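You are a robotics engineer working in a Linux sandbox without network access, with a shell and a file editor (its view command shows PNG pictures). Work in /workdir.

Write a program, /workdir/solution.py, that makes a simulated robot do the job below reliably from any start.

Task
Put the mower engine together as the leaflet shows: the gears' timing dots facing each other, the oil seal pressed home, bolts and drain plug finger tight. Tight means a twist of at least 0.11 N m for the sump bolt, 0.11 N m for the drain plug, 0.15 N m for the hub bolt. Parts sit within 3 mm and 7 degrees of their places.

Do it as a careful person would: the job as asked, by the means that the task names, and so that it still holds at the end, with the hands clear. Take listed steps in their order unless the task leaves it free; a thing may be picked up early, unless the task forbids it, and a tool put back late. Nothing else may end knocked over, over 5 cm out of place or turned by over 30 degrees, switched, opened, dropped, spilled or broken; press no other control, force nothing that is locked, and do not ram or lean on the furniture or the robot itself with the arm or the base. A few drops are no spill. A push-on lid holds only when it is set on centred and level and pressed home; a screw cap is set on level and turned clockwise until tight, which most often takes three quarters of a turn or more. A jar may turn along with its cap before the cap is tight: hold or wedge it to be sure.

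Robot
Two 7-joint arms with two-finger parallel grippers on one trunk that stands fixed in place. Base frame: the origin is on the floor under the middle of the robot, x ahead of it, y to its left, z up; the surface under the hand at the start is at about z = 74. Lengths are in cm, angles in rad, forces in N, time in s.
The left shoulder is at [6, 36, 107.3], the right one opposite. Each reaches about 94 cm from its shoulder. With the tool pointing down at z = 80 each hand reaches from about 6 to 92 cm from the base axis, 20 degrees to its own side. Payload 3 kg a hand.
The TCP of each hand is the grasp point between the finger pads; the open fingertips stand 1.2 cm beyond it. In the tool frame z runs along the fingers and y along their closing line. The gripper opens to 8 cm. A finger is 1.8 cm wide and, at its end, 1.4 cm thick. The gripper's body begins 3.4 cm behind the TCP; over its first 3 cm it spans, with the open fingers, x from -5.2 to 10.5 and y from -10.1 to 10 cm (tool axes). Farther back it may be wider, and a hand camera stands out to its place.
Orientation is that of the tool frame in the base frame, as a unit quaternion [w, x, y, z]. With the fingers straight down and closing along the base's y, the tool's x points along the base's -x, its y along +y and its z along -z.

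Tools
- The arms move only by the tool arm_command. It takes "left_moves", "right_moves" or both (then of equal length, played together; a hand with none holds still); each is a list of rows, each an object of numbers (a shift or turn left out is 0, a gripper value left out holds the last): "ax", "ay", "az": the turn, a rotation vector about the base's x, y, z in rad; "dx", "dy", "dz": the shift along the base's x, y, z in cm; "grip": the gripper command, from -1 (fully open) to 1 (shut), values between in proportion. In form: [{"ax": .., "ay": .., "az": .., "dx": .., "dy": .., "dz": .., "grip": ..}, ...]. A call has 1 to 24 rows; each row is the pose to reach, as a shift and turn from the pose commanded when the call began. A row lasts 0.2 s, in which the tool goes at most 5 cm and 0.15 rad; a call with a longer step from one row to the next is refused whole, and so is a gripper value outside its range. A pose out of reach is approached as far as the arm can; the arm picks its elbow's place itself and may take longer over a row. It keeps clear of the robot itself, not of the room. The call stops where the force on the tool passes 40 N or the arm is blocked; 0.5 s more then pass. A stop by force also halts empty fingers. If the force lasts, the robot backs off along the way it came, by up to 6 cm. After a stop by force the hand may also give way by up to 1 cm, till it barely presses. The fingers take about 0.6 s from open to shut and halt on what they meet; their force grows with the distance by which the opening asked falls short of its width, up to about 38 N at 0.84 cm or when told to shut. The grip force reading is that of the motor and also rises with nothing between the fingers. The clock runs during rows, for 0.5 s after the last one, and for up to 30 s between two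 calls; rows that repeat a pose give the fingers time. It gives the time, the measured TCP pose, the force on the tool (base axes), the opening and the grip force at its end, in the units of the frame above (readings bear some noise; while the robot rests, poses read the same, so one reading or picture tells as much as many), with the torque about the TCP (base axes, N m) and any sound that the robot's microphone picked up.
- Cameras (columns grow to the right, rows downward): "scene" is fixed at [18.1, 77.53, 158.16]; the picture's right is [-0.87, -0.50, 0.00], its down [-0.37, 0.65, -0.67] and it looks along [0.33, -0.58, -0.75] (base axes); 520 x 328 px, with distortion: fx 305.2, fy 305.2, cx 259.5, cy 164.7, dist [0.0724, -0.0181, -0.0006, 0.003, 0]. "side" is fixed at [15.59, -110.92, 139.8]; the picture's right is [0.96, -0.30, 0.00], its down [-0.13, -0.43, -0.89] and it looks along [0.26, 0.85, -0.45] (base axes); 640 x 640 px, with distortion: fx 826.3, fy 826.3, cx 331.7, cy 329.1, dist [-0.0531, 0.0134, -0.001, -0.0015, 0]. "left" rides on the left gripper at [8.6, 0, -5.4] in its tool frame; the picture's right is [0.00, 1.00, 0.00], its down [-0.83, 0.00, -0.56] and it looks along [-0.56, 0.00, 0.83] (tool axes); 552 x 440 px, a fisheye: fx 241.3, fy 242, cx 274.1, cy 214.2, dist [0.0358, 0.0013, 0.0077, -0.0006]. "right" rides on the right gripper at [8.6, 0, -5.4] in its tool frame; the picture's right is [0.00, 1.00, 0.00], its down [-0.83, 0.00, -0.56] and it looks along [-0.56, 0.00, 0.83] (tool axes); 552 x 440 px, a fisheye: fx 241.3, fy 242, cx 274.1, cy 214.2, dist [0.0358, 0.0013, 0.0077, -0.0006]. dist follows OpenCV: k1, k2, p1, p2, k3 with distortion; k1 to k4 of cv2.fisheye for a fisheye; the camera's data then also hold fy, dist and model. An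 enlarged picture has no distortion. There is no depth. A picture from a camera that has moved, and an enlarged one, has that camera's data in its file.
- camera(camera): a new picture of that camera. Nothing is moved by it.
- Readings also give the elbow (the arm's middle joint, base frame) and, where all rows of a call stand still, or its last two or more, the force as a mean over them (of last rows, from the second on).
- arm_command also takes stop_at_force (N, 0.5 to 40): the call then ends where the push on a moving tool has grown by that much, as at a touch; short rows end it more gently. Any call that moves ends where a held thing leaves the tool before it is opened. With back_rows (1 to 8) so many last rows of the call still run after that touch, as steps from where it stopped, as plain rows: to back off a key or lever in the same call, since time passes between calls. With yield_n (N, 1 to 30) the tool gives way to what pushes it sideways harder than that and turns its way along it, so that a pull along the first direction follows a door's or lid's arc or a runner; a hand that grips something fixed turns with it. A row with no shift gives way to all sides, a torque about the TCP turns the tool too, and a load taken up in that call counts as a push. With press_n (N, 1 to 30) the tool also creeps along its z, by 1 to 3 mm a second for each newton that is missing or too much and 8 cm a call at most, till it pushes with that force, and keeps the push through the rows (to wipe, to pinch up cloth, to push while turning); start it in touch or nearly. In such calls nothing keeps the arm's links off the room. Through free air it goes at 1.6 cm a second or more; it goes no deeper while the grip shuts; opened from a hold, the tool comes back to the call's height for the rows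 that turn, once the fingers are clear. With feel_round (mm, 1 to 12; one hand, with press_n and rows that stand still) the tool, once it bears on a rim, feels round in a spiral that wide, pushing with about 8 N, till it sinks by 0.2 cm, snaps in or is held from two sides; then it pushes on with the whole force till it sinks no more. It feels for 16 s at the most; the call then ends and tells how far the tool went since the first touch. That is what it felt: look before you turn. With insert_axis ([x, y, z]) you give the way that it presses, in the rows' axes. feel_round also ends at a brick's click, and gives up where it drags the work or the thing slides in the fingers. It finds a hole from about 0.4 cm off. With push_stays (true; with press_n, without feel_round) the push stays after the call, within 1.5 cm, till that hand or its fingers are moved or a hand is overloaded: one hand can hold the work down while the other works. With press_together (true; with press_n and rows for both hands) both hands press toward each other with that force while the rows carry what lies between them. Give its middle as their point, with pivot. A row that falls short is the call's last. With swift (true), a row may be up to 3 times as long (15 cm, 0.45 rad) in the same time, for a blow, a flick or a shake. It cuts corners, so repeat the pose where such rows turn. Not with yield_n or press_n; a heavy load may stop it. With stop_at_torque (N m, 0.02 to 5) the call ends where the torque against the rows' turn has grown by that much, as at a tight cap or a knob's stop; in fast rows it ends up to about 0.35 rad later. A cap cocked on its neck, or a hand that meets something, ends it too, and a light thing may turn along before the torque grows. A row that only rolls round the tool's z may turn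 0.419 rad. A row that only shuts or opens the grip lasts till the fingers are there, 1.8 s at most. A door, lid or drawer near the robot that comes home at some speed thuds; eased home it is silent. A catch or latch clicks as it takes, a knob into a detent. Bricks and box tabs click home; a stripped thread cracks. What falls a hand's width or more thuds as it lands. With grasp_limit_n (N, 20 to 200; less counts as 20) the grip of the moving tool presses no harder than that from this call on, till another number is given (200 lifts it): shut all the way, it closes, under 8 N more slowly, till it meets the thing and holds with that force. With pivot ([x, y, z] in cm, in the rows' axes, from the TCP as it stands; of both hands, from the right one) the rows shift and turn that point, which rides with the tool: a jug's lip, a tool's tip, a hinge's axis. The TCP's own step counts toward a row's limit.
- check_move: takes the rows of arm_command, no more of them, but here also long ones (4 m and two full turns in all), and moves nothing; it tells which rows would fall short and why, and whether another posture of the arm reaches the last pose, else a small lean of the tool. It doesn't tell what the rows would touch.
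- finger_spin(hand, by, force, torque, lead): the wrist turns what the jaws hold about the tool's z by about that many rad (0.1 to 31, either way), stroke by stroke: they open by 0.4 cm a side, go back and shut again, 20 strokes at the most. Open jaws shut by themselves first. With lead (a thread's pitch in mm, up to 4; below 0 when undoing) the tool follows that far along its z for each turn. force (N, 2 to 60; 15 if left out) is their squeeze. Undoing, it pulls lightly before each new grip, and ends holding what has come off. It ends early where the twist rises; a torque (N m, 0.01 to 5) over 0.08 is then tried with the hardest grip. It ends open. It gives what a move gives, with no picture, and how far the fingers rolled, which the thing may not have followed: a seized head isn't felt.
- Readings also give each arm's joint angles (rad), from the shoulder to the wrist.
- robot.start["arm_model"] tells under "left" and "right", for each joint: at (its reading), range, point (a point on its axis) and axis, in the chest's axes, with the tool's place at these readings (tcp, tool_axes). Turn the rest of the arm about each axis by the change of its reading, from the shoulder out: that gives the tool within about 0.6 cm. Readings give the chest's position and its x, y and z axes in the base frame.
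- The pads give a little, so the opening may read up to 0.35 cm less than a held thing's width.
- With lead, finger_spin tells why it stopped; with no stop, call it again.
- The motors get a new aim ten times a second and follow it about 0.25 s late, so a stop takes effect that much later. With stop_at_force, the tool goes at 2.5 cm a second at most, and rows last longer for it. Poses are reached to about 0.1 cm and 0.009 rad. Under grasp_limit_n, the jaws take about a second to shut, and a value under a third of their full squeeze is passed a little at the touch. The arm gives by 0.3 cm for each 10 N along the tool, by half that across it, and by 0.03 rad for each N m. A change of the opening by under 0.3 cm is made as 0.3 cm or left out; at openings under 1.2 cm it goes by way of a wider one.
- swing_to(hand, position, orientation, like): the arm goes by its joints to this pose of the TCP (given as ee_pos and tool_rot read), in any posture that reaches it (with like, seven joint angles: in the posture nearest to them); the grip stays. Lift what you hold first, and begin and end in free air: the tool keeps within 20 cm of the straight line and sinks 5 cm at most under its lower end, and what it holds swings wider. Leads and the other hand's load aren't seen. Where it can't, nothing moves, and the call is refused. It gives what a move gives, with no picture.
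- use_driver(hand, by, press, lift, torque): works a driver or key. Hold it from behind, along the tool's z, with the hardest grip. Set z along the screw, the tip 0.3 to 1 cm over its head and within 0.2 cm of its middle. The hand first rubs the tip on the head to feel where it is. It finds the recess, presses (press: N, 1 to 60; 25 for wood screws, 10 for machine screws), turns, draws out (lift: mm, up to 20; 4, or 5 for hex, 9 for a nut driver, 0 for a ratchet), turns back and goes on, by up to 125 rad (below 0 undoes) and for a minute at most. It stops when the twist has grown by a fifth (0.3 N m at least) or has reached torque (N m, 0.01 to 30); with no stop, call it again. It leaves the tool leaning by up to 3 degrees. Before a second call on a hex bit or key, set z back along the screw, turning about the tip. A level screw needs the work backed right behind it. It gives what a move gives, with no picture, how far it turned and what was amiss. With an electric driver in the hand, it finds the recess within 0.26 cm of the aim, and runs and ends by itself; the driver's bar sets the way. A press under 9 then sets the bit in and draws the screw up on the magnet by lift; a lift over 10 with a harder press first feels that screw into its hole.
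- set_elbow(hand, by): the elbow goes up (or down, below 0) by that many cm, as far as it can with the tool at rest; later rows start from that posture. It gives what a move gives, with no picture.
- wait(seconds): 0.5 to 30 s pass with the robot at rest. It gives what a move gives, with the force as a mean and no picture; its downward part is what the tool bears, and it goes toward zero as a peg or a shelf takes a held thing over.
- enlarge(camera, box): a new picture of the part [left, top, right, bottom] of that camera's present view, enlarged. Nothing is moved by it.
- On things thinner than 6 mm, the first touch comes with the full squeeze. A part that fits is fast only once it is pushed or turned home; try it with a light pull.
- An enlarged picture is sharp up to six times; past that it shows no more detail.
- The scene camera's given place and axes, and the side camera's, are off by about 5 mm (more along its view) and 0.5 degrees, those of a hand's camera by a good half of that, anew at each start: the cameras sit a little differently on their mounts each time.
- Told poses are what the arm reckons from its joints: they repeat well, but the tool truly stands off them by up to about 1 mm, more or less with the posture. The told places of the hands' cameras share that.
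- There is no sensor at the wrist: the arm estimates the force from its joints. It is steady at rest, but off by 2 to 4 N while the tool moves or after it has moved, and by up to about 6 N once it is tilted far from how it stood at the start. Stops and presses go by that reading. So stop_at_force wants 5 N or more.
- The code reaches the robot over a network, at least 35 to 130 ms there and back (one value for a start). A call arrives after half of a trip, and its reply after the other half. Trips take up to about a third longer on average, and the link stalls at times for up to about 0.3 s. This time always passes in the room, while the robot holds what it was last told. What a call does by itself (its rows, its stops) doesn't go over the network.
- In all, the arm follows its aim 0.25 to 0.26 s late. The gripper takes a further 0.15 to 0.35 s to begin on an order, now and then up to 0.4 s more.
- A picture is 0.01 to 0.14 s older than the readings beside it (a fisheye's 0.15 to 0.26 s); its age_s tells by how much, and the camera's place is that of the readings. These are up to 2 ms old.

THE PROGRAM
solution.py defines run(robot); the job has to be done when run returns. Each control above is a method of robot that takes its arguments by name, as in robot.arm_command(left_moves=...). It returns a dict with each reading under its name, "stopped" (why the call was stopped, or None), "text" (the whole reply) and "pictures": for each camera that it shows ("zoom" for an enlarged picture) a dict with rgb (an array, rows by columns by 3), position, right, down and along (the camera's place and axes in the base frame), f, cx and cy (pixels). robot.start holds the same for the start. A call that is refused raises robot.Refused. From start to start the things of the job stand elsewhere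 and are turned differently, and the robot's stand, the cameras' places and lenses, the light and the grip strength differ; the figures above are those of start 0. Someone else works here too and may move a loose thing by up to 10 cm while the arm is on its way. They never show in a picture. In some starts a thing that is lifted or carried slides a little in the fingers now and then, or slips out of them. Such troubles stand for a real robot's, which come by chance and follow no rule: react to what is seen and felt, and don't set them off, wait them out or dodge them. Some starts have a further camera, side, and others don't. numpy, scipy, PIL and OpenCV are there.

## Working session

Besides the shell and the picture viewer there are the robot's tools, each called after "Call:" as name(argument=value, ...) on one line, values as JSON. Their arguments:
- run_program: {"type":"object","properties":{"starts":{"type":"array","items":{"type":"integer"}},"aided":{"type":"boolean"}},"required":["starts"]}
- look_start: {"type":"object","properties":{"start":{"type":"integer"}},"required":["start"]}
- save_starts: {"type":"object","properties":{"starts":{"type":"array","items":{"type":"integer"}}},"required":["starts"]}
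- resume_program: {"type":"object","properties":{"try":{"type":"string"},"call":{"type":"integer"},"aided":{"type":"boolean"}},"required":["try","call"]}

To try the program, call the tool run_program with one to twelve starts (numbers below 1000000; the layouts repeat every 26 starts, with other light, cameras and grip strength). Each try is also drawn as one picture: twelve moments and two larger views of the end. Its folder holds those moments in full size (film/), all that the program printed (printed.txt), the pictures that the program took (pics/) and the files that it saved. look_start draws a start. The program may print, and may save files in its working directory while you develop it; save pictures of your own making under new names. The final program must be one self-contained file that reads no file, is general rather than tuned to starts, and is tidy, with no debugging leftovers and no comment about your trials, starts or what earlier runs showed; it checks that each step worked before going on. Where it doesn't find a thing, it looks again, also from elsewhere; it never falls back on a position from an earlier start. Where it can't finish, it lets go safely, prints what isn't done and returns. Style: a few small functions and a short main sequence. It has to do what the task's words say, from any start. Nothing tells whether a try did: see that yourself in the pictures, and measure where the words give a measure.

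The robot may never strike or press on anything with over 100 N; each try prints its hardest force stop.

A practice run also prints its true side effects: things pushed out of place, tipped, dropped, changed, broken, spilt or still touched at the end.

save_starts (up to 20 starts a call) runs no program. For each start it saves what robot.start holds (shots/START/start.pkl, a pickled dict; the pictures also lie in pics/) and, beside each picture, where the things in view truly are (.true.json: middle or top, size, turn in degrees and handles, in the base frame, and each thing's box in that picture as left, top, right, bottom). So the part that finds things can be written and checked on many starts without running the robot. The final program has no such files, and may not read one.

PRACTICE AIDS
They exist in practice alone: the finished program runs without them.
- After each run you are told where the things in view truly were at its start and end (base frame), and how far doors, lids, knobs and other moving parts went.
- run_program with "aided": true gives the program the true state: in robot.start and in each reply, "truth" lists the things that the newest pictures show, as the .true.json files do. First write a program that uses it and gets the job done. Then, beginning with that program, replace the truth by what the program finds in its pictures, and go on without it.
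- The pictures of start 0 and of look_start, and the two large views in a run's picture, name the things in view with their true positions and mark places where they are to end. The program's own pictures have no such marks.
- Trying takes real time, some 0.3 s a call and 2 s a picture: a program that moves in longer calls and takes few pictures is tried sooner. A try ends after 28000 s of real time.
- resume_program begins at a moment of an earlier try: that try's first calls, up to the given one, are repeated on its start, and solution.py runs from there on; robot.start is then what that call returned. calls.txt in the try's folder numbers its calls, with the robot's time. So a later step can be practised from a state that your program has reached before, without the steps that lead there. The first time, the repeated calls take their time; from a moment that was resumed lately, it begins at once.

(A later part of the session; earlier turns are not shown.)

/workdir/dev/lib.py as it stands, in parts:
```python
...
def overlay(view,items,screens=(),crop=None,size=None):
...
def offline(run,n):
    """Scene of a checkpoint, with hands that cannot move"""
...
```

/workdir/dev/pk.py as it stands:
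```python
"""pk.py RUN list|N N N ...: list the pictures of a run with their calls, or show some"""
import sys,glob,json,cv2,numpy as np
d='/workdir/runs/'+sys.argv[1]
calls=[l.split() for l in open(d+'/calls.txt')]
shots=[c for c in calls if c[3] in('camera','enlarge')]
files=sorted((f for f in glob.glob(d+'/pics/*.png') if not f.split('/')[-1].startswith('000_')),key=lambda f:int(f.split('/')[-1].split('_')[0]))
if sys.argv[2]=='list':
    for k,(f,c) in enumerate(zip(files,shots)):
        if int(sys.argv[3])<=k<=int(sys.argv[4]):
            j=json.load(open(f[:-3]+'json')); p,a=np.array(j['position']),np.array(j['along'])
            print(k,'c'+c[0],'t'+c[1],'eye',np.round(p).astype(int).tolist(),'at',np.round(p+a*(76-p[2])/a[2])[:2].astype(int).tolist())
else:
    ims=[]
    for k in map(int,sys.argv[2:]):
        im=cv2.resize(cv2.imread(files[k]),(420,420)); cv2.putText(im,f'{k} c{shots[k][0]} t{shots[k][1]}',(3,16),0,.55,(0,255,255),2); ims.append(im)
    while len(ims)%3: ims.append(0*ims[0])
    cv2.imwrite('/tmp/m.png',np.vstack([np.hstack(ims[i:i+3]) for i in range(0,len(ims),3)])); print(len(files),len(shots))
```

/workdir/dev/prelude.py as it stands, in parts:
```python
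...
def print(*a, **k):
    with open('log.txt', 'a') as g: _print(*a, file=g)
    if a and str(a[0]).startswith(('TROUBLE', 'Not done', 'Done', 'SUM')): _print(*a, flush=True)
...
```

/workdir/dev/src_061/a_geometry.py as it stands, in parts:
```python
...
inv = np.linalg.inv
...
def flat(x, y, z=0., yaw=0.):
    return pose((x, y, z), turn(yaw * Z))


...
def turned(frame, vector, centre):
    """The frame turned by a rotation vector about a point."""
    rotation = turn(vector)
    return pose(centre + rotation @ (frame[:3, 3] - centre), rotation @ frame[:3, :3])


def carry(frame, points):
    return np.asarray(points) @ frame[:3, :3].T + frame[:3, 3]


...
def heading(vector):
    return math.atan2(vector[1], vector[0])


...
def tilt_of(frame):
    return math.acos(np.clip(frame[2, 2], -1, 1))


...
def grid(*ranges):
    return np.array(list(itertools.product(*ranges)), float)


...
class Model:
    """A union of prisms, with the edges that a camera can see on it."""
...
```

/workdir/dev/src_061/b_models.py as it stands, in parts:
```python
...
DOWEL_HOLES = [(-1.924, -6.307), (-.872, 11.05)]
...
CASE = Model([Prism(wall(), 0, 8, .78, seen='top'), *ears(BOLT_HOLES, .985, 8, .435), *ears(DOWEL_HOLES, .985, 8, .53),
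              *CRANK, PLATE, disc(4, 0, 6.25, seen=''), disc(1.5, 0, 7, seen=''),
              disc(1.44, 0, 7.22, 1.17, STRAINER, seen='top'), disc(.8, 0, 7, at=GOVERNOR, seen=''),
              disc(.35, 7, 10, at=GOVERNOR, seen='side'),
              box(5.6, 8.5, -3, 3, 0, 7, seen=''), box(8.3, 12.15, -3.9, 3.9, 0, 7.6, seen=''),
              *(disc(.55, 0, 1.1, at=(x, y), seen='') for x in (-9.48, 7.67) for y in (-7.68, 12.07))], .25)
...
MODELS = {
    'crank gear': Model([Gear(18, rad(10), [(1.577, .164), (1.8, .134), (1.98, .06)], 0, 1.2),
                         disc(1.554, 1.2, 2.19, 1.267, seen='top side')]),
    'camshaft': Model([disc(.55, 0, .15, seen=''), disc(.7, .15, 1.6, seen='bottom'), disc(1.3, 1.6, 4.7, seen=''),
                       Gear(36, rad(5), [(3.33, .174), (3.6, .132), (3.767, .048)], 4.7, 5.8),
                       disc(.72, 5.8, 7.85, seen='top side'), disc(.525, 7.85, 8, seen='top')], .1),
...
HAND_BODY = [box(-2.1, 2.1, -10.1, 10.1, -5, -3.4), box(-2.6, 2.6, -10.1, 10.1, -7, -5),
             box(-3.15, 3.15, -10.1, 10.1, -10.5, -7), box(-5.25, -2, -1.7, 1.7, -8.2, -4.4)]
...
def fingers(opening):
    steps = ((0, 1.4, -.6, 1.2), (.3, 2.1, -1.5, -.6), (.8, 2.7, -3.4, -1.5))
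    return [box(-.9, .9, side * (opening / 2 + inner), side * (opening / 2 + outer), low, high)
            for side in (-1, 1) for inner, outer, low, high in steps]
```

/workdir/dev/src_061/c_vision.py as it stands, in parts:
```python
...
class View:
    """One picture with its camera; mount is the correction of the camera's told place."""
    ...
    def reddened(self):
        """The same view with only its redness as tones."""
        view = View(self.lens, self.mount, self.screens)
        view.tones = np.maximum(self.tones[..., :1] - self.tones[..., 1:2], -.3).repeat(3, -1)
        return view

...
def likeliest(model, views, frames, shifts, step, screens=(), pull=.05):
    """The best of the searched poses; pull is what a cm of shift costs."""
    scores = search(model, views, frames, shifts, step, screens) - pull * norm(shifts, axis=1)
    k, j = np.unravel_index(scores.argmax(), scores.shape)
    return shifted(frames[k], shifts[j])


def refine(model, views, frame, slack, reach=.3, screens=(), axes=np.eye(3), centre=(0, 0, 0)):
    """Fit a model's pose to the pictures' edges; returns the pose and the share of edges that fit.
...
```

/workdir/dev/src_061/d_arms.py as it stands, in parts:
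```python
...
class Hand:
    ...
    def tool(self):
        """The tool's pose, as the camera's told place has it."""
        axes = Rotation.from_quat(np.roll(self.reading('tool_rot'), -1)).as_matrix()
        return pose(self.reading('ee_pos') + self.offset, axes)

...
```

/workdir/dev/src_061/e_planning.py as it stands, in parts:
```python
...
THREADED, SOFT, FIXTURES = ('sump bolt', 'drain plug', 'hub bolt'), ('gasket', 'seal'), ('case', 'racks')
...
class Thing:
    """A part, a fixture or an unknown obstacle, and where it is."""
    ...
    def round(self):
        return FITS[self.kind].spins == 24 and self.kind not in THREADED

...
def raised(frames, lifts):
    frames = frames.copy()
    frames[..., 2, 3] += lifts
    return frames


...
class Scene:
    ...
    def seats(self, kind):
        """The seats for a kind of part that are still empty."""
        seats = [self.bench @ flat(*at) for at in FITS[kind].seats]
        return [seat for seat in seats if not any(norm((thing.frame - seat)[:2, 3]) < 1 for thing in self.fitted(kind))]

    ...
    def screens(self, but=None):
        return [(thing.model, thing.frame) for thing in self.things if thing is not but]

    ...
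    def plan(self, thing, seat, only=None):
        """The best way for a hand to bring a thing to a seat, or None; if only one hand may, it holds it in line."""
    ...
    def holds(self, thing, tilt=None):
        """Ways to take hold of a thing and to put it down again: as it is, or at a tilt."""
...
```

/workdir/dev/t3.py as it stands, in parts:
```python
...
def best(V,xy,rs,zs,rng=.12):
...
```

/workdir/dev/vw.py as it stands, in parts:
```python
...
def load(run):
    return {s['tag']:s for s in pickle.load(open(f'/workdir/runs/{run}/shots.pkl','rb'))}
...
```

View /tmp/m1.png

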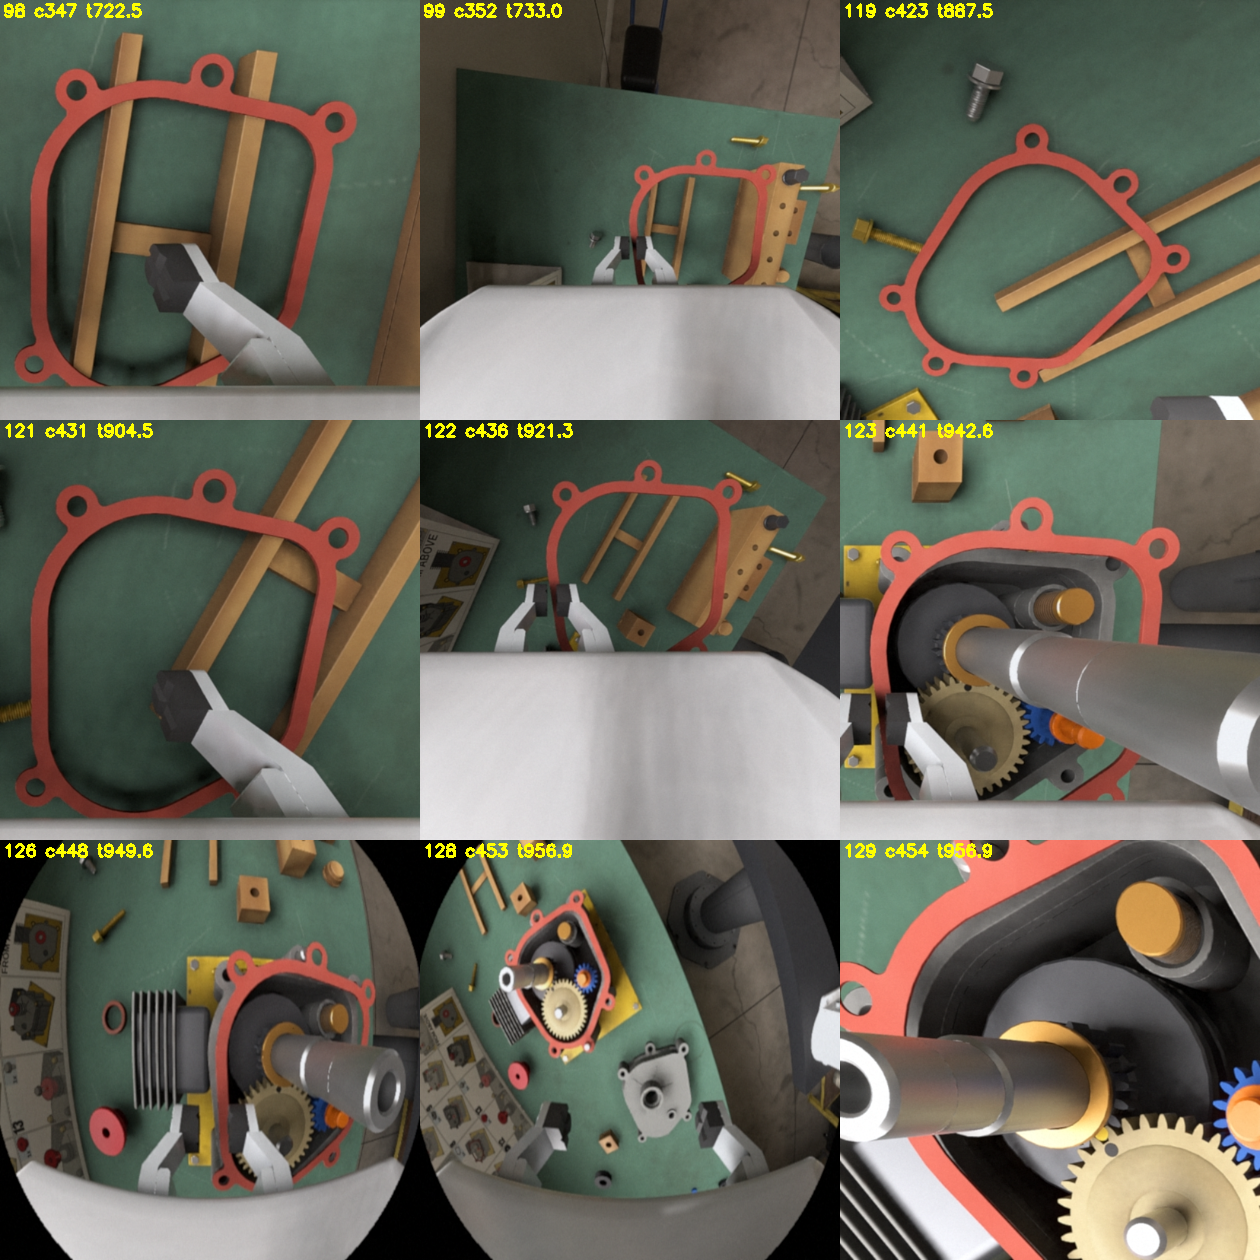

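View /tmp/m.png

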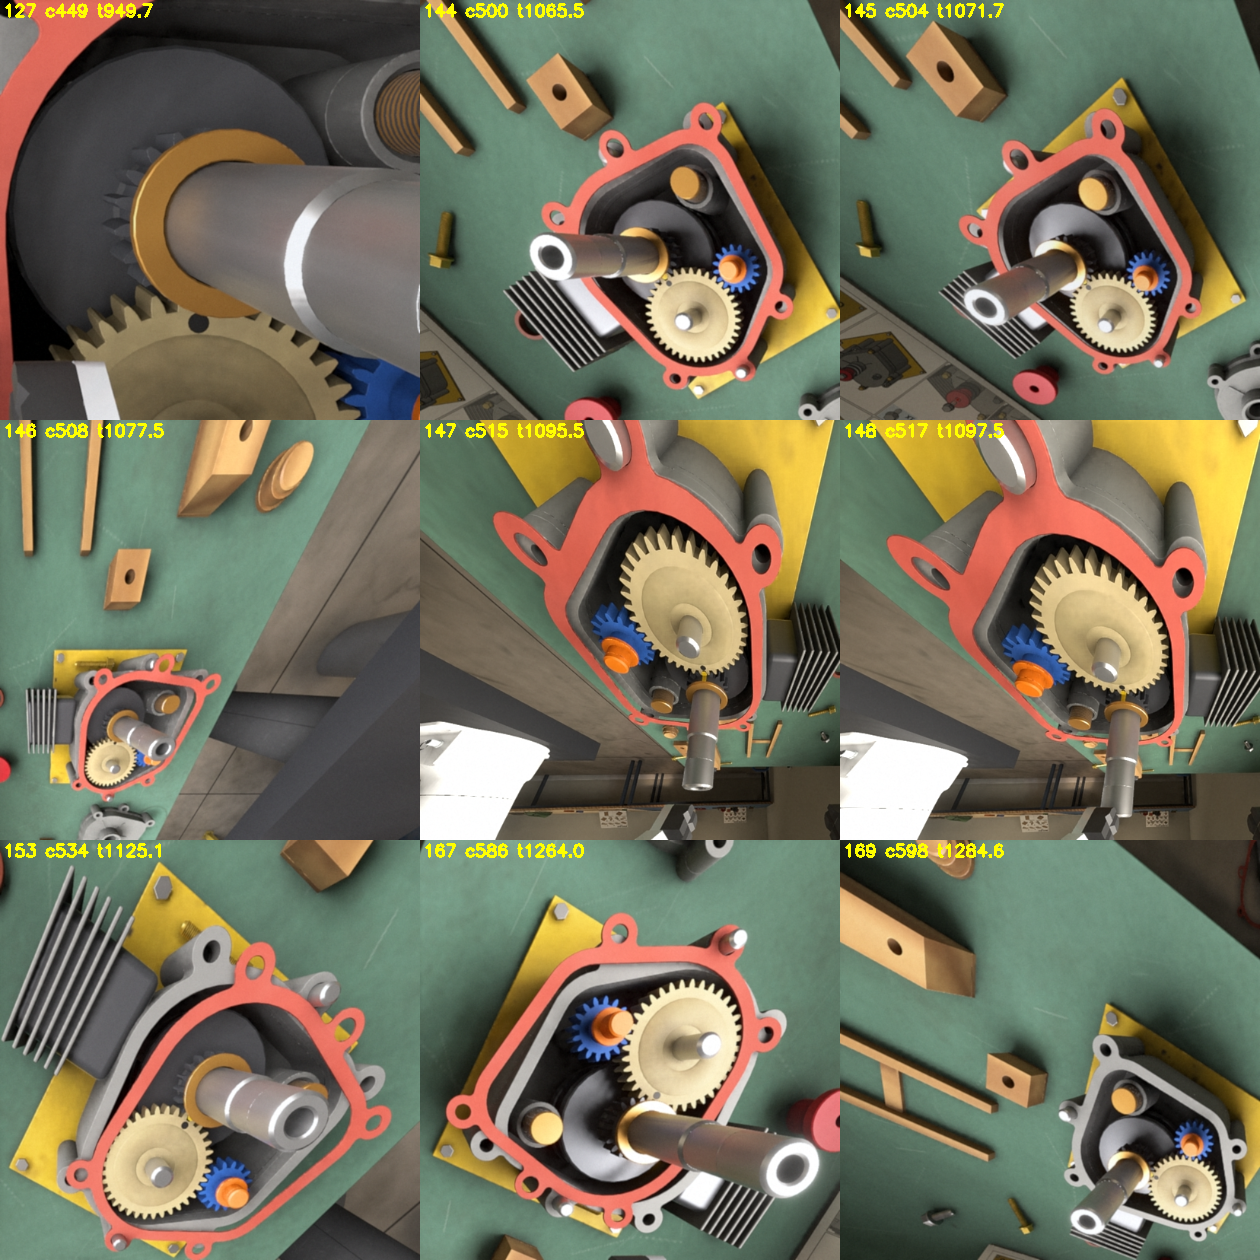

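```bash
cd /workdir && cat dev/r; sed -n 1,30p dev/t_id3.py | cut -c1-220; sed -n 1,75p src/c_vision.py; grep -n "def refine" -A42 src/c_vision.py; grep -n "gasket\|^CASE\|DOWEL_HOLES" src/b_models.py
```

```text
#!/bin/sh
OMP_NUM_THREADS=1 OPENBLAS_NUM_THREADS=1 PYTHONUNBUFFERED=1 PYTHONPATH=$PYTHONPATH:/workdir/dev exec timeout ${T:-500} python3 "$@"
from dry import *
jobs=[]
for p in sorted(glob.glob('/workdir/runs/05[17]_start*/log.txt')+glob.glob('/workdir/runs/05[89]_start*/log.txt')+glob.glob('/workdir/runs/06*_start*/log.txt')):
    run=p.split('/')[-2]
    for m in re.finditer(r'EXAMINE (\d+) (.*?)@(\[.*?\])(/\d+)? -> .*?@(\[.*?\])(/\d+)? score (\S+)',open(p).read()):
        if re.search(sys.argv[2],f'{run} {m[2]} {m[1]}'): jobs.append((run,int(m[1]),m[2],np.array(eval(m[3])),np.array(eval(m[5])),m[6] or '',m[7]))
last=None
for run,n,kind,lead,old,ot,sc in jobs[int(sys.argv[1])::2]:
    if run!=last: V=run_views(run); last=run
    ns=sorted(int(q[-8:-4]) for q in glob.glob(rundir(run)+'/state_*'))
    scene=offline('051_start57',394) if run.startswith('057') else offline(run,min([k for k in ns if k>=n] or ns[-1:]))
    o=scene.bench[:3,3]
    scene.things=[t for t in scene.things if not (t.kind==kind and (norm(t.middle-o-old)<1.5 or kind in ('gasket','hub')))]
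    t=Thing(kind,pose(o+lead-MODELS[kind].height/2*Z)); vs=[V[c] for c in [c for c in V if c<=n][-2:]]
    t0=time.time(); s=identify(scene,t,vs)
    print(run[:3],run[9:],n,kind,f'was {old}{ot} {sc} now {(t.middle-o).round(1)}/{np.degrees(tilt_of(t.frame)):.0f} {s:.2f} tint {average(gather(vs,[v.likeness(HUES.get(kind,GREY)) for v in vs],flesh(t.model,t.frame)),N
    cv2.imwrite(f'/tmp/id_{run[:3]}_{run[9:]}_{n:04d}.png',np.hstack([cv2.resize(overlay(v,[(t.model,t.frame)],scene.screens(t)),(400,400),interpolation=cv2.INTER_AREA) for v in vs])[...,::-1])


# --------------------------------------------------------------------------------------- vision

TOP_HUE = np.array([-.115, .098], 'f4')


class View:
    """One picture with its camera; mount is the correction of the camera's told place."""

    def __init__(self, picture, mount, screens=()):
        self.lens, self.rgb, self.screens = picture, picture.get('rgb'), list(screens)
        u, _, v = np.linalg.svd(np.c_[picture['right'], picture['down'], picture['along']])
        self.told = pose(picture['position'], u @ v)
        self.set_mount(mount)

    def set_mount(self, mount):
        self.mount = np.array(mount, float)
        self.frame = self.told @ pose(mount[:3], turn(mount[3:]))
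        self.eye = self.frame[:3, 3]

    def pixels(self, points):
        x, y, z = np.moveaxis((points - self.eye) @ self.frame[:3, :3], -1, 0)
        if self.lens.get('model') == 'fisheye':
            off = np.hypot(x, y) + 1e-9
            angle = np.arctan2(off, z)
            gain = angle * np.polyval([*self.lens['dist'][::-1], 1], angle ** 2) / off
        else:
            gain = 1 / np.maximum(z, .1)
        return np.stack([self.lens['f'] * gain * x + self.lens['cx'],
                         self.lens.get('fy', self.lens['f']) * gain * y + self.lens['cy']], -1)

    def scale(self, point):
        """Pixels per cm at a point."""
        return self.lens['f'] / max(2., (point - self.eye) @ self.frame[:3, 2])

    def covers(self, pixels, border=3):
        middle = (np.array(self.rgb.shape[1::-1]) - 1) / 2
        return np.logical_and(*(abs(pixels[..., k] - middle[k]) < middle[k] - border for k in (0, 1)))

    def sees(self, points, screens=()):
        clear = self.covers(self.pixels(points))
        for model, frame in (*self.screens, *screens):
            back = inv(frame)
            clear[clear] = ~model.hides(carry(back, points[clear]), carry(back, self.eye))
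        return clear

    def tones(self):
        return cv2.GaussianBlur(np.sqrt(self.rgb.astype('f4') + 4), (0, 0), 1.1)

    def hues(self):
        """Log ratios of red to green and of green to blue, balanced on the green bench top."""
        hues = -np.diff(np.log(self.tones), axis=-1)
        green = (hues[..., 0] < -.05) & (hues[..., 1] > 0)
        return hues - (np.median(hues[green], 0) - TOP_HUE) if green.mean() > .1 else hues

    @property
    def green(self):
        return (self.hues[..., 0] < -.06) & (self.hues[..., 1] > -.02)

    def likeness(self, hue):
        """How well each pixel has a hue, from 0 to 1."""
        hue = np.array(hue, 'f4')
        nearest = np.clip(self.hues @ hue / (hue @ hue), .6, 1.4)[..., None] * hue
        return np.exp(-(norm(self.hues - nearest, axis=-1) / (.065 + .15 * norm(hue))) ** 2)

    def outlined(self, screens, margin=.2):
        """Which pixels show the screens, or lie within a margin of them."""
        covered = np.zeros(self.rgb.shape[:2], 'u1')
        for model, frame in screens:
            for prism in model.prisms:
                rims = [carry(frame, np.r_[rim + prism.low * Z, rim + prism.high * Z] + margin * np.r_[out, out])
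                        for rim, out in prism.outlines(1.)]
157:def refine(model, views, frame, slack, reach=.3, screens=(), axes=np.eye(3), centre=(0, 0, 0)):
158-    """Fit a model's pose to the pictures' edges; returns the pose and the share of edges that fit.
159-
160-    slack is the spread of shift along the first three of the axes, and of turn (about centre) round
161-    the last three. Six more numbers set the cameras' mount free as well.
162-    """
163-    slack = np.r_[slack, np.zeros(12 - len(slack))]
164-    free, mount, middle = np.flatnonzero(slack), views[0].mount, carry(frame, centre)
165-
166-    def state(x):
167-        for view in views if slack[6:].any() else ():
168-            view.set_mount(mount + x[6:])
169-        return shifted(turned(frame, axes[:, -3:] @ x[3:6], middle), axes[:, :3] @ x[:3])
170-
171-    x, share = np.zeros(12), 0.
172-    for spread in np.geomspace(reach, .05, 3 + int(reach / .1)).tolist() + [.05]:
173-        now, pairs, total = state(x), [], 0
174-        for view in views:
175-            points, normals = view.model_edges(model, now, screens)
176-            total += len(points)
177-            if len(points):
178-                width, pixels = max(2., spread * view.scale(middle)), view.pixels(points)
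179-                offset, found = view.match(pixels, normals, width)
180-                goals = (pixels * normals).sum(1) + offset
181-                pairs.append((view, carry(inv(now), points[found]), normals[found], goals[found], .3 * width))
182-
183-        def misses(x):
184-            now = state(x)
185-            return np.concatenate([((view.pixels(carry(now, points)) * normals).sum(1) - goals) / sigma
186-                                   for view, points, normals, goals, sigma in pairs])
187-
188-        if sum(len(pair[1]) for pair in pairs) < 12:
189-            return frame, 0.
190-        miss, prior = misses(x), x[free] / slack[free]
191-        rates = np.array([(misses(x + 1e-3 * slack * (np.arange(12) == k)) - miss) / 1e-3 for k in free]).T
192-        step = np.zeros(len(free))
193-        for _ in range(6):
194-            weighted = rates.T * .3 / (1 + (miss + rates @ step) ** 2) ** 1.5
195-            step = -np.linalg.solve(weighted @ rates + np.eye(len(free)), weighted @ miss + prior)
196-        x[free] += step * slack[free]
197-        share = np.exp(-(miss + rates @ step) ** 2 / 8).sum() / total
198-    return state(x), share
7:DOWEL_HOLES = [(-1.924, -6.307), (-.872, 11.05)]
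23:CASE = Model([Prism(wall(), 0, 8, .78, seen='top'), *ears(BOLT_HOLES, .985, 8, .435), *ears(DOWEL_HOLES, .985, 8, .53),
54:    'gasket': Model([Prism(wall(.04), 0, .12, .87, seen='top'), *ears(BOLT_HOLES, 1.02, .12, .43),
55:                     *ears(DOWEL_HOLES, 1.02, .12, .5)], .25),
57:                    *ears(BOLT_HOLES, .985, 2.96, .453), *ears(DOWEL_HOLES, .985, 1.06, .537),
```

```bash
cd /workdir && grep -n "def run_views" -A16 dev/*.py | cut -d- -f3- | head -40; grep -n "def offline" -A14 dev/dry.py dev/lib.py dev/base.py | cut -d- -f3- | head -40; grep -n "def overlay" dev/*.py; grep -n "def likeliest" -A10 src/c_vision.py; grep -H "CHECKPOINT.*'dowel'" runs/051_*/log.txt | tail -8; grep -h "fit_.*gasket\|GAUGE gasket" runs/051_start5[237]/log.txt | cut -c1-190 | head -50
```

```text
dev/lib.py:37:def run_views(run, mounts=None):
    """call number -> View of each look of a run"""
    d=rundir(run); logs=[]
    with open(d+'/views.pkl','rb') as f:
        while True:
            try: logs.append(pickle.load(f))
            except EOFError: break
    pics=[(p,json.load(open(p[:-4]+'.json'))) for p in sorted(glob.glob(d+'/pics/*.png'),key=lambda p:int(p.split('/')[-1].split('_')[0])) if re.search('zoom|left|right',p.split('/')[-1])]
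    out={}
    for l in logs[::-1]:
        while pics:
            p,j=pics.pop()
            if np.allclose(j['position'],l['lens']['position'],atol=.02) and abs(j['f']-l['lens']['f'])<.5: break
        else: raise KeyError(l['call'])
        v=View({**l['lens'],'rgb':np.ascontiguousarray(cv2.imread(p)[...,::-1])},l['mount'],[(Model(HAND_BODY+fingers(l['opening'])),l['tool'])])
        v.tool,v.hand,v.call=l['tool'],l['hand'],l['call']; out[l['call']]=v
    return dict(sorted(out.items()))

dev/near.py:4:def run_views(run):
    d=glob.glob(f'/workdir/runs/{run}*')[0]; out=[]
    for f in sorted(glob.glob(d+'/pics/*.json')):
        if f.endswith('true.json'): continue
        j=json.load(open(f)); im=f[:-5]+'.png'
        if not os.path.exists(im): im=f[:-5]+'.jpg'
        out.append((im,j))
    return out
if __name__=='__main__':
    P=np.array(list(map(float,sys.argv[2:5]))); h=float(sys.argv[5]); ims=[];tags=[]
    for run in sys.argv[1].split(','):
      for im,j in run_views(run):
        if 'zoom' not in im: continue
        j=dict(j); j['rgb']=cv2.imread(im)[...,::-1]
        try: v=View(j,np.zeros(6))
        except Exception as e: print(im,j.keys(),e); break
        px=v.pixels(P)
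dev/lib.py:60:def offline(run,n):
    """Scene of a checkpoint, with hands that cannot move"""
    st=state(run,n); start=pickle.load(open(rundir(run)+'/start.pkl','rb')); r=_FakeRobot(start); readings=dict(start)
    hands=[Hand(r,k,readings) for k in ('left','right')]
    for h,m in zip(hands,st['mounts']): h.mount=m
    scene=Scene(hands); scene.place_engine(st['bench']); scene.bare=st.get('bare')
    for kind,frame,seated,prisms in st['things'][2:]:
        t=Thing(kind,frame,LEAFLET if kind=='leaflet' else prisms and Model([Prism(*p,seen='') for p in prisms])); t.seated=seated; scene.things.append(t)
    return scene
def rel(scene,T): return inv(scene.bench)@T
def plan_map(scene,centre=(0,0),half=45,size=700,mark=None):
    """top view of the blocks in the bench frame, x up, y left"""
    im=np.full((size,size,3),40,'u1'); k=size/2/half; B=inv(scene.bench)
    px=lambda P:np.c_[size/2-(P[:,1]-centre[1])*k,size/2-(P[:,0]-centre[0])*k].round().astype('i4')
    bl=sorted(((b,t) for t in scene.things for b in t.blocks()),key=lambda p:p[0].high)
dev/lib.py:9:def overlay(view,items,screens=(),crop=None,size=None):
150:def likeliest(model, views, frames, shifts, step, screens=(), pull=.05):
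151-    """The best of the searched poses; pull is what a cm of shift costs."""
152-    scores = search(model, views, frames, shifts, step, screens) - pull * norm(shifts, axis=1)
153-    k, j = np.unravel_index(scores.argmax(), scores.shape)
154-    return shifted(frames[k], shifts[j])
155-
156-
157-def refine(model, views, frame, slack, reach=.3, screens=(), axes=np.eye(3), centre=(0, 0, 0)):
158-    """Fit a model's pose to the pictures' edges; returns the pose and the share of edges that fit.
159-
160-    slack is the spread of shift along the first three of the axes, and of turn (about centre) round
runs/051_start57/log.txt:CHECKPOINT 440 {'after': ['dowel']}
runs/051_start57/log.txt:CHECKPOINT 547 {'after': ['dowel']}
runs/051_start64/log.txt:CHECKPOINT 327 {'after': ['dowel']}
runs/051_start64/log.txt:CHECKPOINT 358 {'after': ['dowel']}
runs/051_start66/log.txt:CHECKPOINT 330 {'after': ['dowel']}
runs/051_start66/log.txt:CHECKPOINT 362 {'after': ['dowel']}
runs/051_start85/log.txt:CHECKPOINT 393 {'after': ['dowel']}
runs/051_start85/log.txt:CHECKPOINT 594 {'after': ['dowel']}
  fit_0328_087_gasket share 0.74 at [  9.678 -28.971   1.242] yaw -0.0 axis [0. 0. 1.] moved [0.045 0.086 0.039] turned [0.    0.    0.451]
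  fit_0331_088_gasket share 0.73 at [  9.675 -28.969   1.25 ] yaw -0.0 axis [0. 0. 1.] moved [-0.034  0.002  0.008] turned [0.    0.    0.221]
  fit_0336_089_gasket share 0.17 at [  9.742 -28.949   7.14 ] yaw 0.5 axis [-0.001 -0.001  1.   ] moved [-0.009  0.01   0.03 ] turned [-0.001 -0.001  0.483]
  fit_0336_090_gasket share 0.30 at [  9.872 -29.188   6.973] yaw 2.8 axis [ 0.029 -0.07   0.997] moved [ 0.12  -0.229 -0.136] turned [3.957 1.64  2.797]
  fit_0336_091_gasket share 0.87 at [  9.825 -29.796   6.997] yaw 7.9 axis [ 0.011 -0.003  1.   ] moved [-0.337 -0.183 -0.162] turned [0.094 0.68  0.228]
  fit_0342_092_gasket share 0.83 at [-0.114  0.032  9.901] yaw -0.4 axis [-0.001  0.     1.   ] moved [-0.032 -0.023 -0.033] turned [ 0.    -0.    -0.461]
  fit_0342_093_gasket share 0.84 at [-0.113  0.04   9.917] yaw -0.4 axis [-0.003  0.001  1.   ] moved [-0.031 -0.015 -0.018] turned [-0.065 -0.131 -0.412]
  fit_0350_096_gasket share 0.96 at [0.059 0.017 9.102] yaw 0.2 axis [0.053 0.001 0.999] moved [ 0.039  0.085 -0.01 ] turned [-0.06   1.342  0.179]
GAUGE gasket 1.09 z 9.09 share 0.96
  fit_0355_098_gasket share 0.91 at [0.044 0.009 9.082] yaw 0.1 axis [0.05  0.013 0.999] moved [-0.078 -0.075  0.192] turned [-0.721  1.131  0.143]
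GAUGE gasket 1.09 z 9.09 share 0.91
  fit_0398_107_gasket share 0.77 at [ 0.071 -0.021  9.079] yaw 0.2 axis [0.05  0.013 0.999] moved [ 0.032 -0.111 -0.03 ] turned [-0.     0.     0.021]
  fit_0401_108_gasket share 0.74 at [ 0.048 -0.024  9.068] yaw 0.1 axis [0.05  0.013 0.999] moved [ 0.007 -0.002 -0.011] turned [ 0.     0.    -0.332]
  fit_0406_109_gasket share 0.87 at [ 0.035 -0.008 22.161] yaw -0.0 axis [0.052 0.012 0.999] moved [ 0.024  0.002 -0.047] turned [0.002 0.    0.036]
  fit_0406_110_gasket share 0.89 at [ 0.034 -0.046 22.178] yaw -0.0 axis [0.051 0.002 0.999] moved [ 0.023 -0.035 -0.029] turned [ 0.583 -0.032 -0.004]
  fit_0409_111_gasket share 0.85 at [ 0.027  0.046 10.034] yaw 0.3 axis [-0.     0.001  1.   ] moved [-0.051  0.044  0.019] turned [-0.     0.     0.174]
  fit_0409_112_gasket share 0.87 at [ 0.03   0.002 10.051] yaw 0.2 axis [ 0.001 -0.01   1.   ] moved [-0.047  0.001  0.036] turned [0.636 0.082 0.075]
  fit_0415_114_gasket share 0.55 at [0.088 0.016 9.769] yaw -0.2 axis [-0.001  0.001  1.   ] moved [ 0.009  0.03  -0.076] turned [ 0.    -0.    -0.106]
  fit_0415_115_gasket share 0.56 at [ 0.073 -0.08   9.896] yaw -0.3 axis [-0.023 -0.005  1.   ] moved [-0.005 -0.067  0.051] turned [ 0.346 -1.265 -0.17 ]
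  fit_0415_116_gasket share 0.57 at [ 0.071 -0.096 10.004] yaw -0.2 axis [-0.036 -0.01   0.999] moved [-0.048 -0.112 -0.092] turned [ 0.609 -1.998 -0.132]
  fit_0423_119_gasket share 0.85 at [ 0.023 -0.09   8.689] yaw -0.0 axis [0.04  0.045 0.998] moved [-0.014 -0.001  0.064] turned [0.865 0.561 0.032]
GAUGE gasket 0.76 z 8.76 share 0.85
  fit_0428_121_gasket share 0.80 at [-0.017 -0.004  8.612] yaw 0.0 axis [0.035 0.057 0.998] moved [-0.08  -0.046  0.486] turned [ 0.176  3.717 -0.024]
GAUGE gasket 0.69 z 8.69 share 0.80
  fit_0475_139_gasket share 0.78 at [-0.046 -0.013  8.668] yaw -0.1 axis [0.035 0.056 0.998] moved [ 0.03   0.018 -0.02 ] turned [ 0.239  0.256 -0.069]
GAUGE gasket 0.78 z 8.78 share 0.78
  fit_0480_141_gasket share 0.82 at [-0.004 -0.015  8.714] yaw -0.1 axis [0.041 0.063 0.997] moved [-0.032  0.015 -0.003] turned [ 1.541 -1.088 -0.019]
GAUGE gasket 0.80 z 8.80 share 0.82
  fit_0486_142_gasket share 0.83 at [0.005 0.027 8.755] yaw -0.0 axis [0.035 0.057 0.998] moved [-0.029  0.064 -0.021] turned [0.    0.    0.975]
  fit_0488_143_gasket share 0.80 at [0.01  0.015 8.751] yaw -0.0 axis [0.035 0.057 0.998] moved [-0.025 -0.012 -0.004] turned [-0.    -0.     0.224]
  fit_0539_152_gasket share 0.58 at [-0.112  0.153  7.999] yaw -0.5 axis [0. 0. 1.] moved [-0.121  0.004  0.009] turned [ 0.    0.   -0.59]
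  fit_0539_153_gasket share 0.58 at [-0.113  0.151  8.002] yaw -0.5 axis [0. 0. 1.] moved [-0.001  0.058  0.003] turned [0.    0.    0.116]
  fit_0544_155_gasket share 0.78 at [-0.202 -0.059  8.676] yaw -0.6 axis [-0.039  0.064  0.997] moved [-0.131  0.052  0.334] turned [-0.2    2.904 -0.767]
GAUGE gasket 0.73 z 8.73 share 0.78
  fit_0549_157_gasket share 0.79 at [-0.233 -0.02   8.775] yaw -0.9 axis [-0.029  0.076  0.997] moved [-0.118  0.021  0.147] turned [-0.894 -0.036 -0.978]
GAUGE gasket 0.75 z 8.75 share 0.79
  fit_0554_158_gasket share 0.48 at [-0.024  0.025  8.065] yaw 0.2 axis [0. 0. 1.] moved [-0.031 -0.006  0.063] turned [ 0.     0.    -0.229]
  fit_0556_159_gasket share 0.48 at [-0.024  0.038  8.075] yaw 0.3 axis [0. 0. 1.] moved [0.03  0.013 0.01 ] turned [0.    0.    0.146]
  fit_0575_161_gasket share 0.83 at [-0.147 -0.06   8.897] yaw -0.7 axis [-0.038  0.074  0.997] moved [-0.077 -0.049  0.029] turned [ 0.    -0.    -0.078]
  fit_0577_162_gasket share 0.81 at [-0.13  -0.057  8.914] yaw -0.7 axis [-0.038  0.074  0.997] moved [ 0.018 -0.027  0.017] turned [-0.     0.     0.008]
  fit_0582_163_gasket share 0.11 at [-0.259 -0.069 22.491] yaw -1.0 axis [-0.038  0.072  0.997] moved [-0.007 -0.    -0.004] turned [ 0.025 -0.046 -0.638]
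  fit_0582_164_gasket share 0.36 at [-0.301  0.245 21.889] yaw -1.7 axis [-0.065 -0.014  0.998] moved [-0.049  0.314 -0.606] turned [ 4.987 -1.553 -1.059]
  fit_0582_165_gasket share 0.62 at [ 0.276 -0.553 21.772] yaw 6.3 axis [-0.009 -0.085  0.996] moved [ 0.281 -0.294 -0.2  ] turned [0.475 0.127 4.17 ]
  fit_0586_166_gasket share 0.41 at [ 0.248 -0.573  9.867] yaw 2.5 axis [-0.002 -0.     1.   ] moved [ 0.17  -0.214  0.004] turned [-0.005 -0.     2.339]
  fit_0586_167_gasket share 0.50 at [ 0.248 -0.453  9.637] yaw 2.2 axis [-0.019 -0.02   1.   ] moved [ 0.17  -0.094 -0.227] turned [ 1.106 -0.983  2.078]
  fit_0586_168_gasket share 0.39 at [ 0.684 -1.156  8.636] yaw 10.0 axis [ 0.016 -0.08   0.997] moved [-0.071  0.229  0.028] turned [ 0.333  0.616 -0.448]
  fit_0592_170_gasket share 0.18 at [ 0.049 -0.12  10.095] yaw 0.1 axis [0.003 0.002 1.   ] moved [ 0.002 -0.008  0.002] turned [0.    0.    0.035]
  fit_0592_171_gasket share 0.29 at [ 0.089 -0.05   9.797] yaw -0.1 axis [-0.035 -0.003  0.999] moved [ 0.042  0.062 -0.295] turned [ 0.282 -2.169 -0.161]
  fit_0592_172_gasket share 0.55 at [ 0.949 -0.974 10.519] yaw 11.1 axis [-0.048  0.096  0.994] moved [0.102 0.055 0.185] turned [-1.159 -2.601  0.717]
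  fit_0645_184_gasket share 0.38 at [-0.745  0.376  7.968] yaw -2.9 axis [0. 0. 1.] moved [-0.026  0.032  0.008] turned [0.    0.    0.884]
```

```bash
cd /workdir && cat > dev/t_g3.py <<'EOF'
from dry import *
d='/workdir/runs/061_start199'
files=sorted((f for f in glob.glob(d+'/pics/*.png') if not f.split('/')[-1].startswith('000_')),key=lambda f:int(f.split('/')[-1].split('_')[0]))
scene=offline('051_start64',358); old=scene.bench; B=flat(63,-7.2,74)
for t in scene.things: t.frame=B@inv(old)@t.frame
scene.bare=carry(B@inv(old),scene.bare); scene.bench,scene.level=B,74
scene.things=[t for t in scene.things if t.seated or t.kind in FIXTURES or t.kind=='leaflet']
hand=scene.hands[1]
def V(k,mount=np.zeros(6),op=.8):
    j=json.load(open(files[k][:-3]+'json')); v=View({**j,'rgb':np.ascontiguousarray(cv2.imread(files[k])[...,::-1])},mount)
    v.tool=v.told@inv(hand.camera); v.screens=[(Model(HAND_BODY+fingers(op)),v.tool)]; return v
G=MODELS['gasket']; D=np.c_[DOWEL_HOLES,[0,0]]
def desc(f,Bf=B): g=inv(Bf)@f; return f'at {g[:3,3].round(2)} yaw {np.degrees(heading(g[:3,0])):.1f} axis {g[:3,2].round(3)} holes {(carry(g,D)-D).round(2).tolist()}'
if __name__=='__main__':
    print([files[k].split('/')[-1] for k in (122,123,124,126,128)])
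    vs=[V(124),V(125),V(126,op=1.67),V(92),V(94)]; f=B
    for r in (.6,.3,.15): f,s=refine(CASE,vs,f,(.1,.1,.1,0,0,.01,.3,.3,.3,.006,.006,.006),r,scene.screens(scene.case))
    mount=vs[0].mount; print('case',s,desc(f),mount.round(3)); Bf=f
    v=V(123,mount); rv=v.reddened(); best=[]
    for yaw in np.radians([-8,-4,0,4,8]):
        for z in (9.4,10,10.6):
            f=B@flat(0,0,z,yaw); fr=[turned(f,w,v.tool[:3,3]) for w in .04*grid(range(-3,4),range(-3,4),[0])]
            f=likeliest(G,[rv],fr,grid(*[np.linspace(-1,1,11)]*2,[0]),.2,scene.screens())
            for r in (.4,.2): f,s=refine(G,[rv],f,(.3,.3,.3,.06,.06,.06),r,scene.screens())
            best.append((s,f))
    best.sort(key=lambda b:-b[0])
    for s,f in best[:4]: print(round(s,2),desc(f,Bf))
    f=best[0][1]; g=inv(f)@v.tool; print('grasp',g[:3,3].round(2))
    v2=V(126,mount,1.67); rel_=raised(v2.tool,-2.5)
    print('tool123',desc(v.tool)[:70]); print('release',desc(rel_)[:70]); print('gasket at release',desc(rel_@inv(g),Bf))
    v0=V(122,mount); f0=v0.tool@inv(g)
    for r in (.6,.4,.2): f0,s=refine(G,[v0.reddened()],f0,(.3,.3,.3,.06,.06,.06),r,scene.screens())
    print('122',round(s,2),desc(v.tool@inv(v0.tool)@f0,Bf))
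    f2=rel_@inv(g)
    for r in (.8,.4,.2): f2,s=refine(G,[v2.reddened()],f2,(.3,.3,.3,.06,.06,.06),r,scene.screens())
    print('126',round(s,2),desc(f2,Bf))
    cv2.imwrite('/tmp/m.png',np.hstack([cv2.resize(overlay(a,[(G,b)],scene.screens()),(500,500)) for a,b in ((v0,f0),(v,f),(v2,f2))])[...,::-1])
EOF
time dev/r dev/t_g3.py
```

```text
['483_zoom.png', '488_zoom.png', '489_right.png', '496_right.png', '501_right.png']
case 0.6993428510570847 at [ 0.04  0.08 -0.01] yaw -0.1 axis [0. 0. 1.] holes [[0.02, 0.08, -0.01], [0.06, 0.08, -0.01]] [-0.309  0.219 -0.489  0.001 -0.003  0.004]
0.81 at [-0.07 -0.12  9.88] yaw 0.3 axis [-0.001 -0.009  1.   ] holes [[-0.03, -0.13, 9.82], [-0.14, -0.12, 9.98]]
0.81 at [-0.07 -0.12  9.88] yaw 0.3 axis [-0.001 -0.009  1.   ] holes [[-0.03, -0.13, 9.82], [-0.14, -0.12, 9.98]]
0.81 at [-0.07 -0.12  9.88] yaw 0.3 axis [-0.001 -0.009  1.   ] holes [[-0.03, -0.13, 9.82], [-0.14, -0.12, 9.98]]
0.81 at [-0.07 -0.12  9.88] yaw 0.3 axis [-0.001 -0.009  1.   ] holes [[-0.03, -0.13, 9.82], [-0.14, -0.12, 9.98]]
grasp [5.36 3.07 1.32]
tool123 at [ 5.31  3.04 11.23] yaw -89.9 axis [ 0.01  -0.504 -0.863] holes [[1
release at [ 5.34  3.14 10.05] yaw -89.8 axis [ 0.009 -0.506 -0.863] holes [[1
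gasket at release at [-0.05 -0.03  8.72] yaw 0.4 axis [-0.    -0.007  1.   ] holes [[-0.01, -0.04, 8.67], [-0.12, -0.03, 8.8]]
122 0.91 at [-0.04 -0.13  9.91] yaw 0.6 axis [-0.002 -0.006  1.   ] holes [[0.02, -0.14, 9.87], [-0.14, -0.14, 9.97]]
126 0.91 at [-0.59  0.04  8.8 ] yaw -2.7 axis [-0.026  0.07   0.997] holes [[-0.89, 0.16, 9.18], [-0.04, 0.05, 8.02]]
real	0m8.123s
user	0m7.991s
sys	0m0.072s
```

```bash
cd /workdir && cat > dev/t_g4.py <<'EOF'
from t_g3 import *
print([files[k].split('/')[-1] for k in range(161,170)])
scene.task='gasket'
def mount_of(ks):
    vs=[V(k,op=8) for k in ks]; f=B
    for r in (.6,.3,.15): f,s=refine(CASE,vs,f,(.02,.02,.02,0,0,.003,.3,.3,.3,.006,.006,.006),r,scene.screens(scene.case))
    print('case',round(s,2),vs[0].mount.round(3)); return vs[0].mount
for ks in ([147,148],[153,154,155,156],[167,168]):
    m=mount_of(ks); vs=[V(k,m,8).reddened() for k in ks]
    fr=[turned(B@flat(0,0,8),a*Z,carry(B,D[1])) for a in np.linspace(-.25,.05,31)]
    f=likeliest(G,vs,fr,grid(*[np.linspace(-.4,.4,5)]*3),.2,scene.screens())
    for r in (.4,.2): f,s=refine(G,vs,f,(.3,.3,.3,.06,.06,.06),r,scene.screens())
    print(ks,round(s,2),desc(f))
    t=Thing('gasket',f); scene.things.append(t)
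    for scene.setbacks in (1,3):
        p=scene.plan(t,scene.seats('gasket')[0]); print('  plan',p and (p.hand.name,round(p.cost,1),p.grasp[:3,3].round(2),np.degrees(tilt_of(p.grasp)).round()))
    scene.things.remove(t)
scene.setbacks=2
for hole in (1,0):
  for a in (-.2,-.15,-.1,-.06,.06,.1,.15,.2):
    t=Thing('gasket',turned(B@flat(0,0,8),a*Z,carry(B,D[hole]))); scene.things.append(t)
    p=scene.plan(t,scene.seats('gasket')[0]); print(hole,a,p and (p.hand.name,round(p.cost,1),p.grasp[:3,3].round(2),np.degrees(tilt_of(p.grasp)).round()), 'holds', None if p else len(scene.holds(t)))
    scene.things.remove(t)
EOF
time dev/r dev/t_g4.py; python3 dev/pk.py 061_start199 161 162 163 164 165 166 168 154 156; sed -n '580,600p' runs/061_start199/calls.txt | awk '{printf "%s:%s:%s ", $1,$2,substr($4,1,3)}'
```

```text
['612_zoom.png', '616_zoom.png', '620_zoom.png', '624_zoom.png', '628_zoom.png', '632_zoom.png', '639_zoom.png', '642_zoom.png', '651_zoom.png']
case 0.44 [ 0.192  0.052  0.06   0.003 -0.007  0.003]
[147, 148] 0.5 at [-0.53 -0.08  8.69] yaw -6.6 axis [ 0.001 -0.004  1.   ] holes [[-1.25, 0.19, 8.66], [0.75, -0.05, 8.73]]
  plan ('right', np.float64(9.3), array([4.56, 6.48, 1.14]), np.float64(150.0))
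  plan ('right', np.float64(10.0), array([4.7 , 5.55, 1.14]), np.float64(150.0))
case 0.69 [-0.249  0.173 -0.488  0.    -0.002  0.   ]
[153, 154, 155, 156] 0.84 at [-1.67  0.02  8.09] yaw -8.2 axis [-0.01  -0.002  1.   ] holes [[-2.55, 0.36, 8.05], [-0.09, 0.03, 8.12]]
  plan None
  plan None
case 0.67 [-0.191  0.242 -0.505  0.006 -0.001  0.002]
[167, 168] 0.84 at [-1.59  0.02  8.1 ] yaw -8.3 axis [-0.009 -0.007  1.   ] holes [[-2.47, 0.36, 8.03], [0.01, 0.03, 8.18]]
  plan None
  plan None
1 -0.2 None holds 0
1 -0.15 None holds 0
1 -0.1 None holds 0
1 -0.06 None holds 0
1 0.06 None holds 0
1 0.1 None holds 0
1 0.15 None holds 0
1 0.2 None holds 0
0 -0.2 None holds 0
0 -0.15 None holds 0
0 -0.1 None holds 0
0 -0.06 None holds 0
0 0.06 None holds 0
0 0.1 None holds 0
0 0.15 None holds 0
0 0.2 None holds 0
274 274
580:1230.4:enl 581:1254.3:arm 582:1257.5:swi 583:1261.1:swi 584:1262.1:arm 585:1263.9:arm 586:1264.0:enl 587:1265.6:arm 588:1267.7:arm 589:1267.7:enl 590:1269.2:arm 591:1271.6:arm 592:1273.8:arm 593:1276.4:arm 594:1277.5:arm 595:1280.8:arm 596:1283.0:swi 597:1284.6:arm 598:1284.6:enl 599:1286.8:arm 600:1289.1:swi real	0m24.872s
user	0m24.681s
sys	0m0.168s
```

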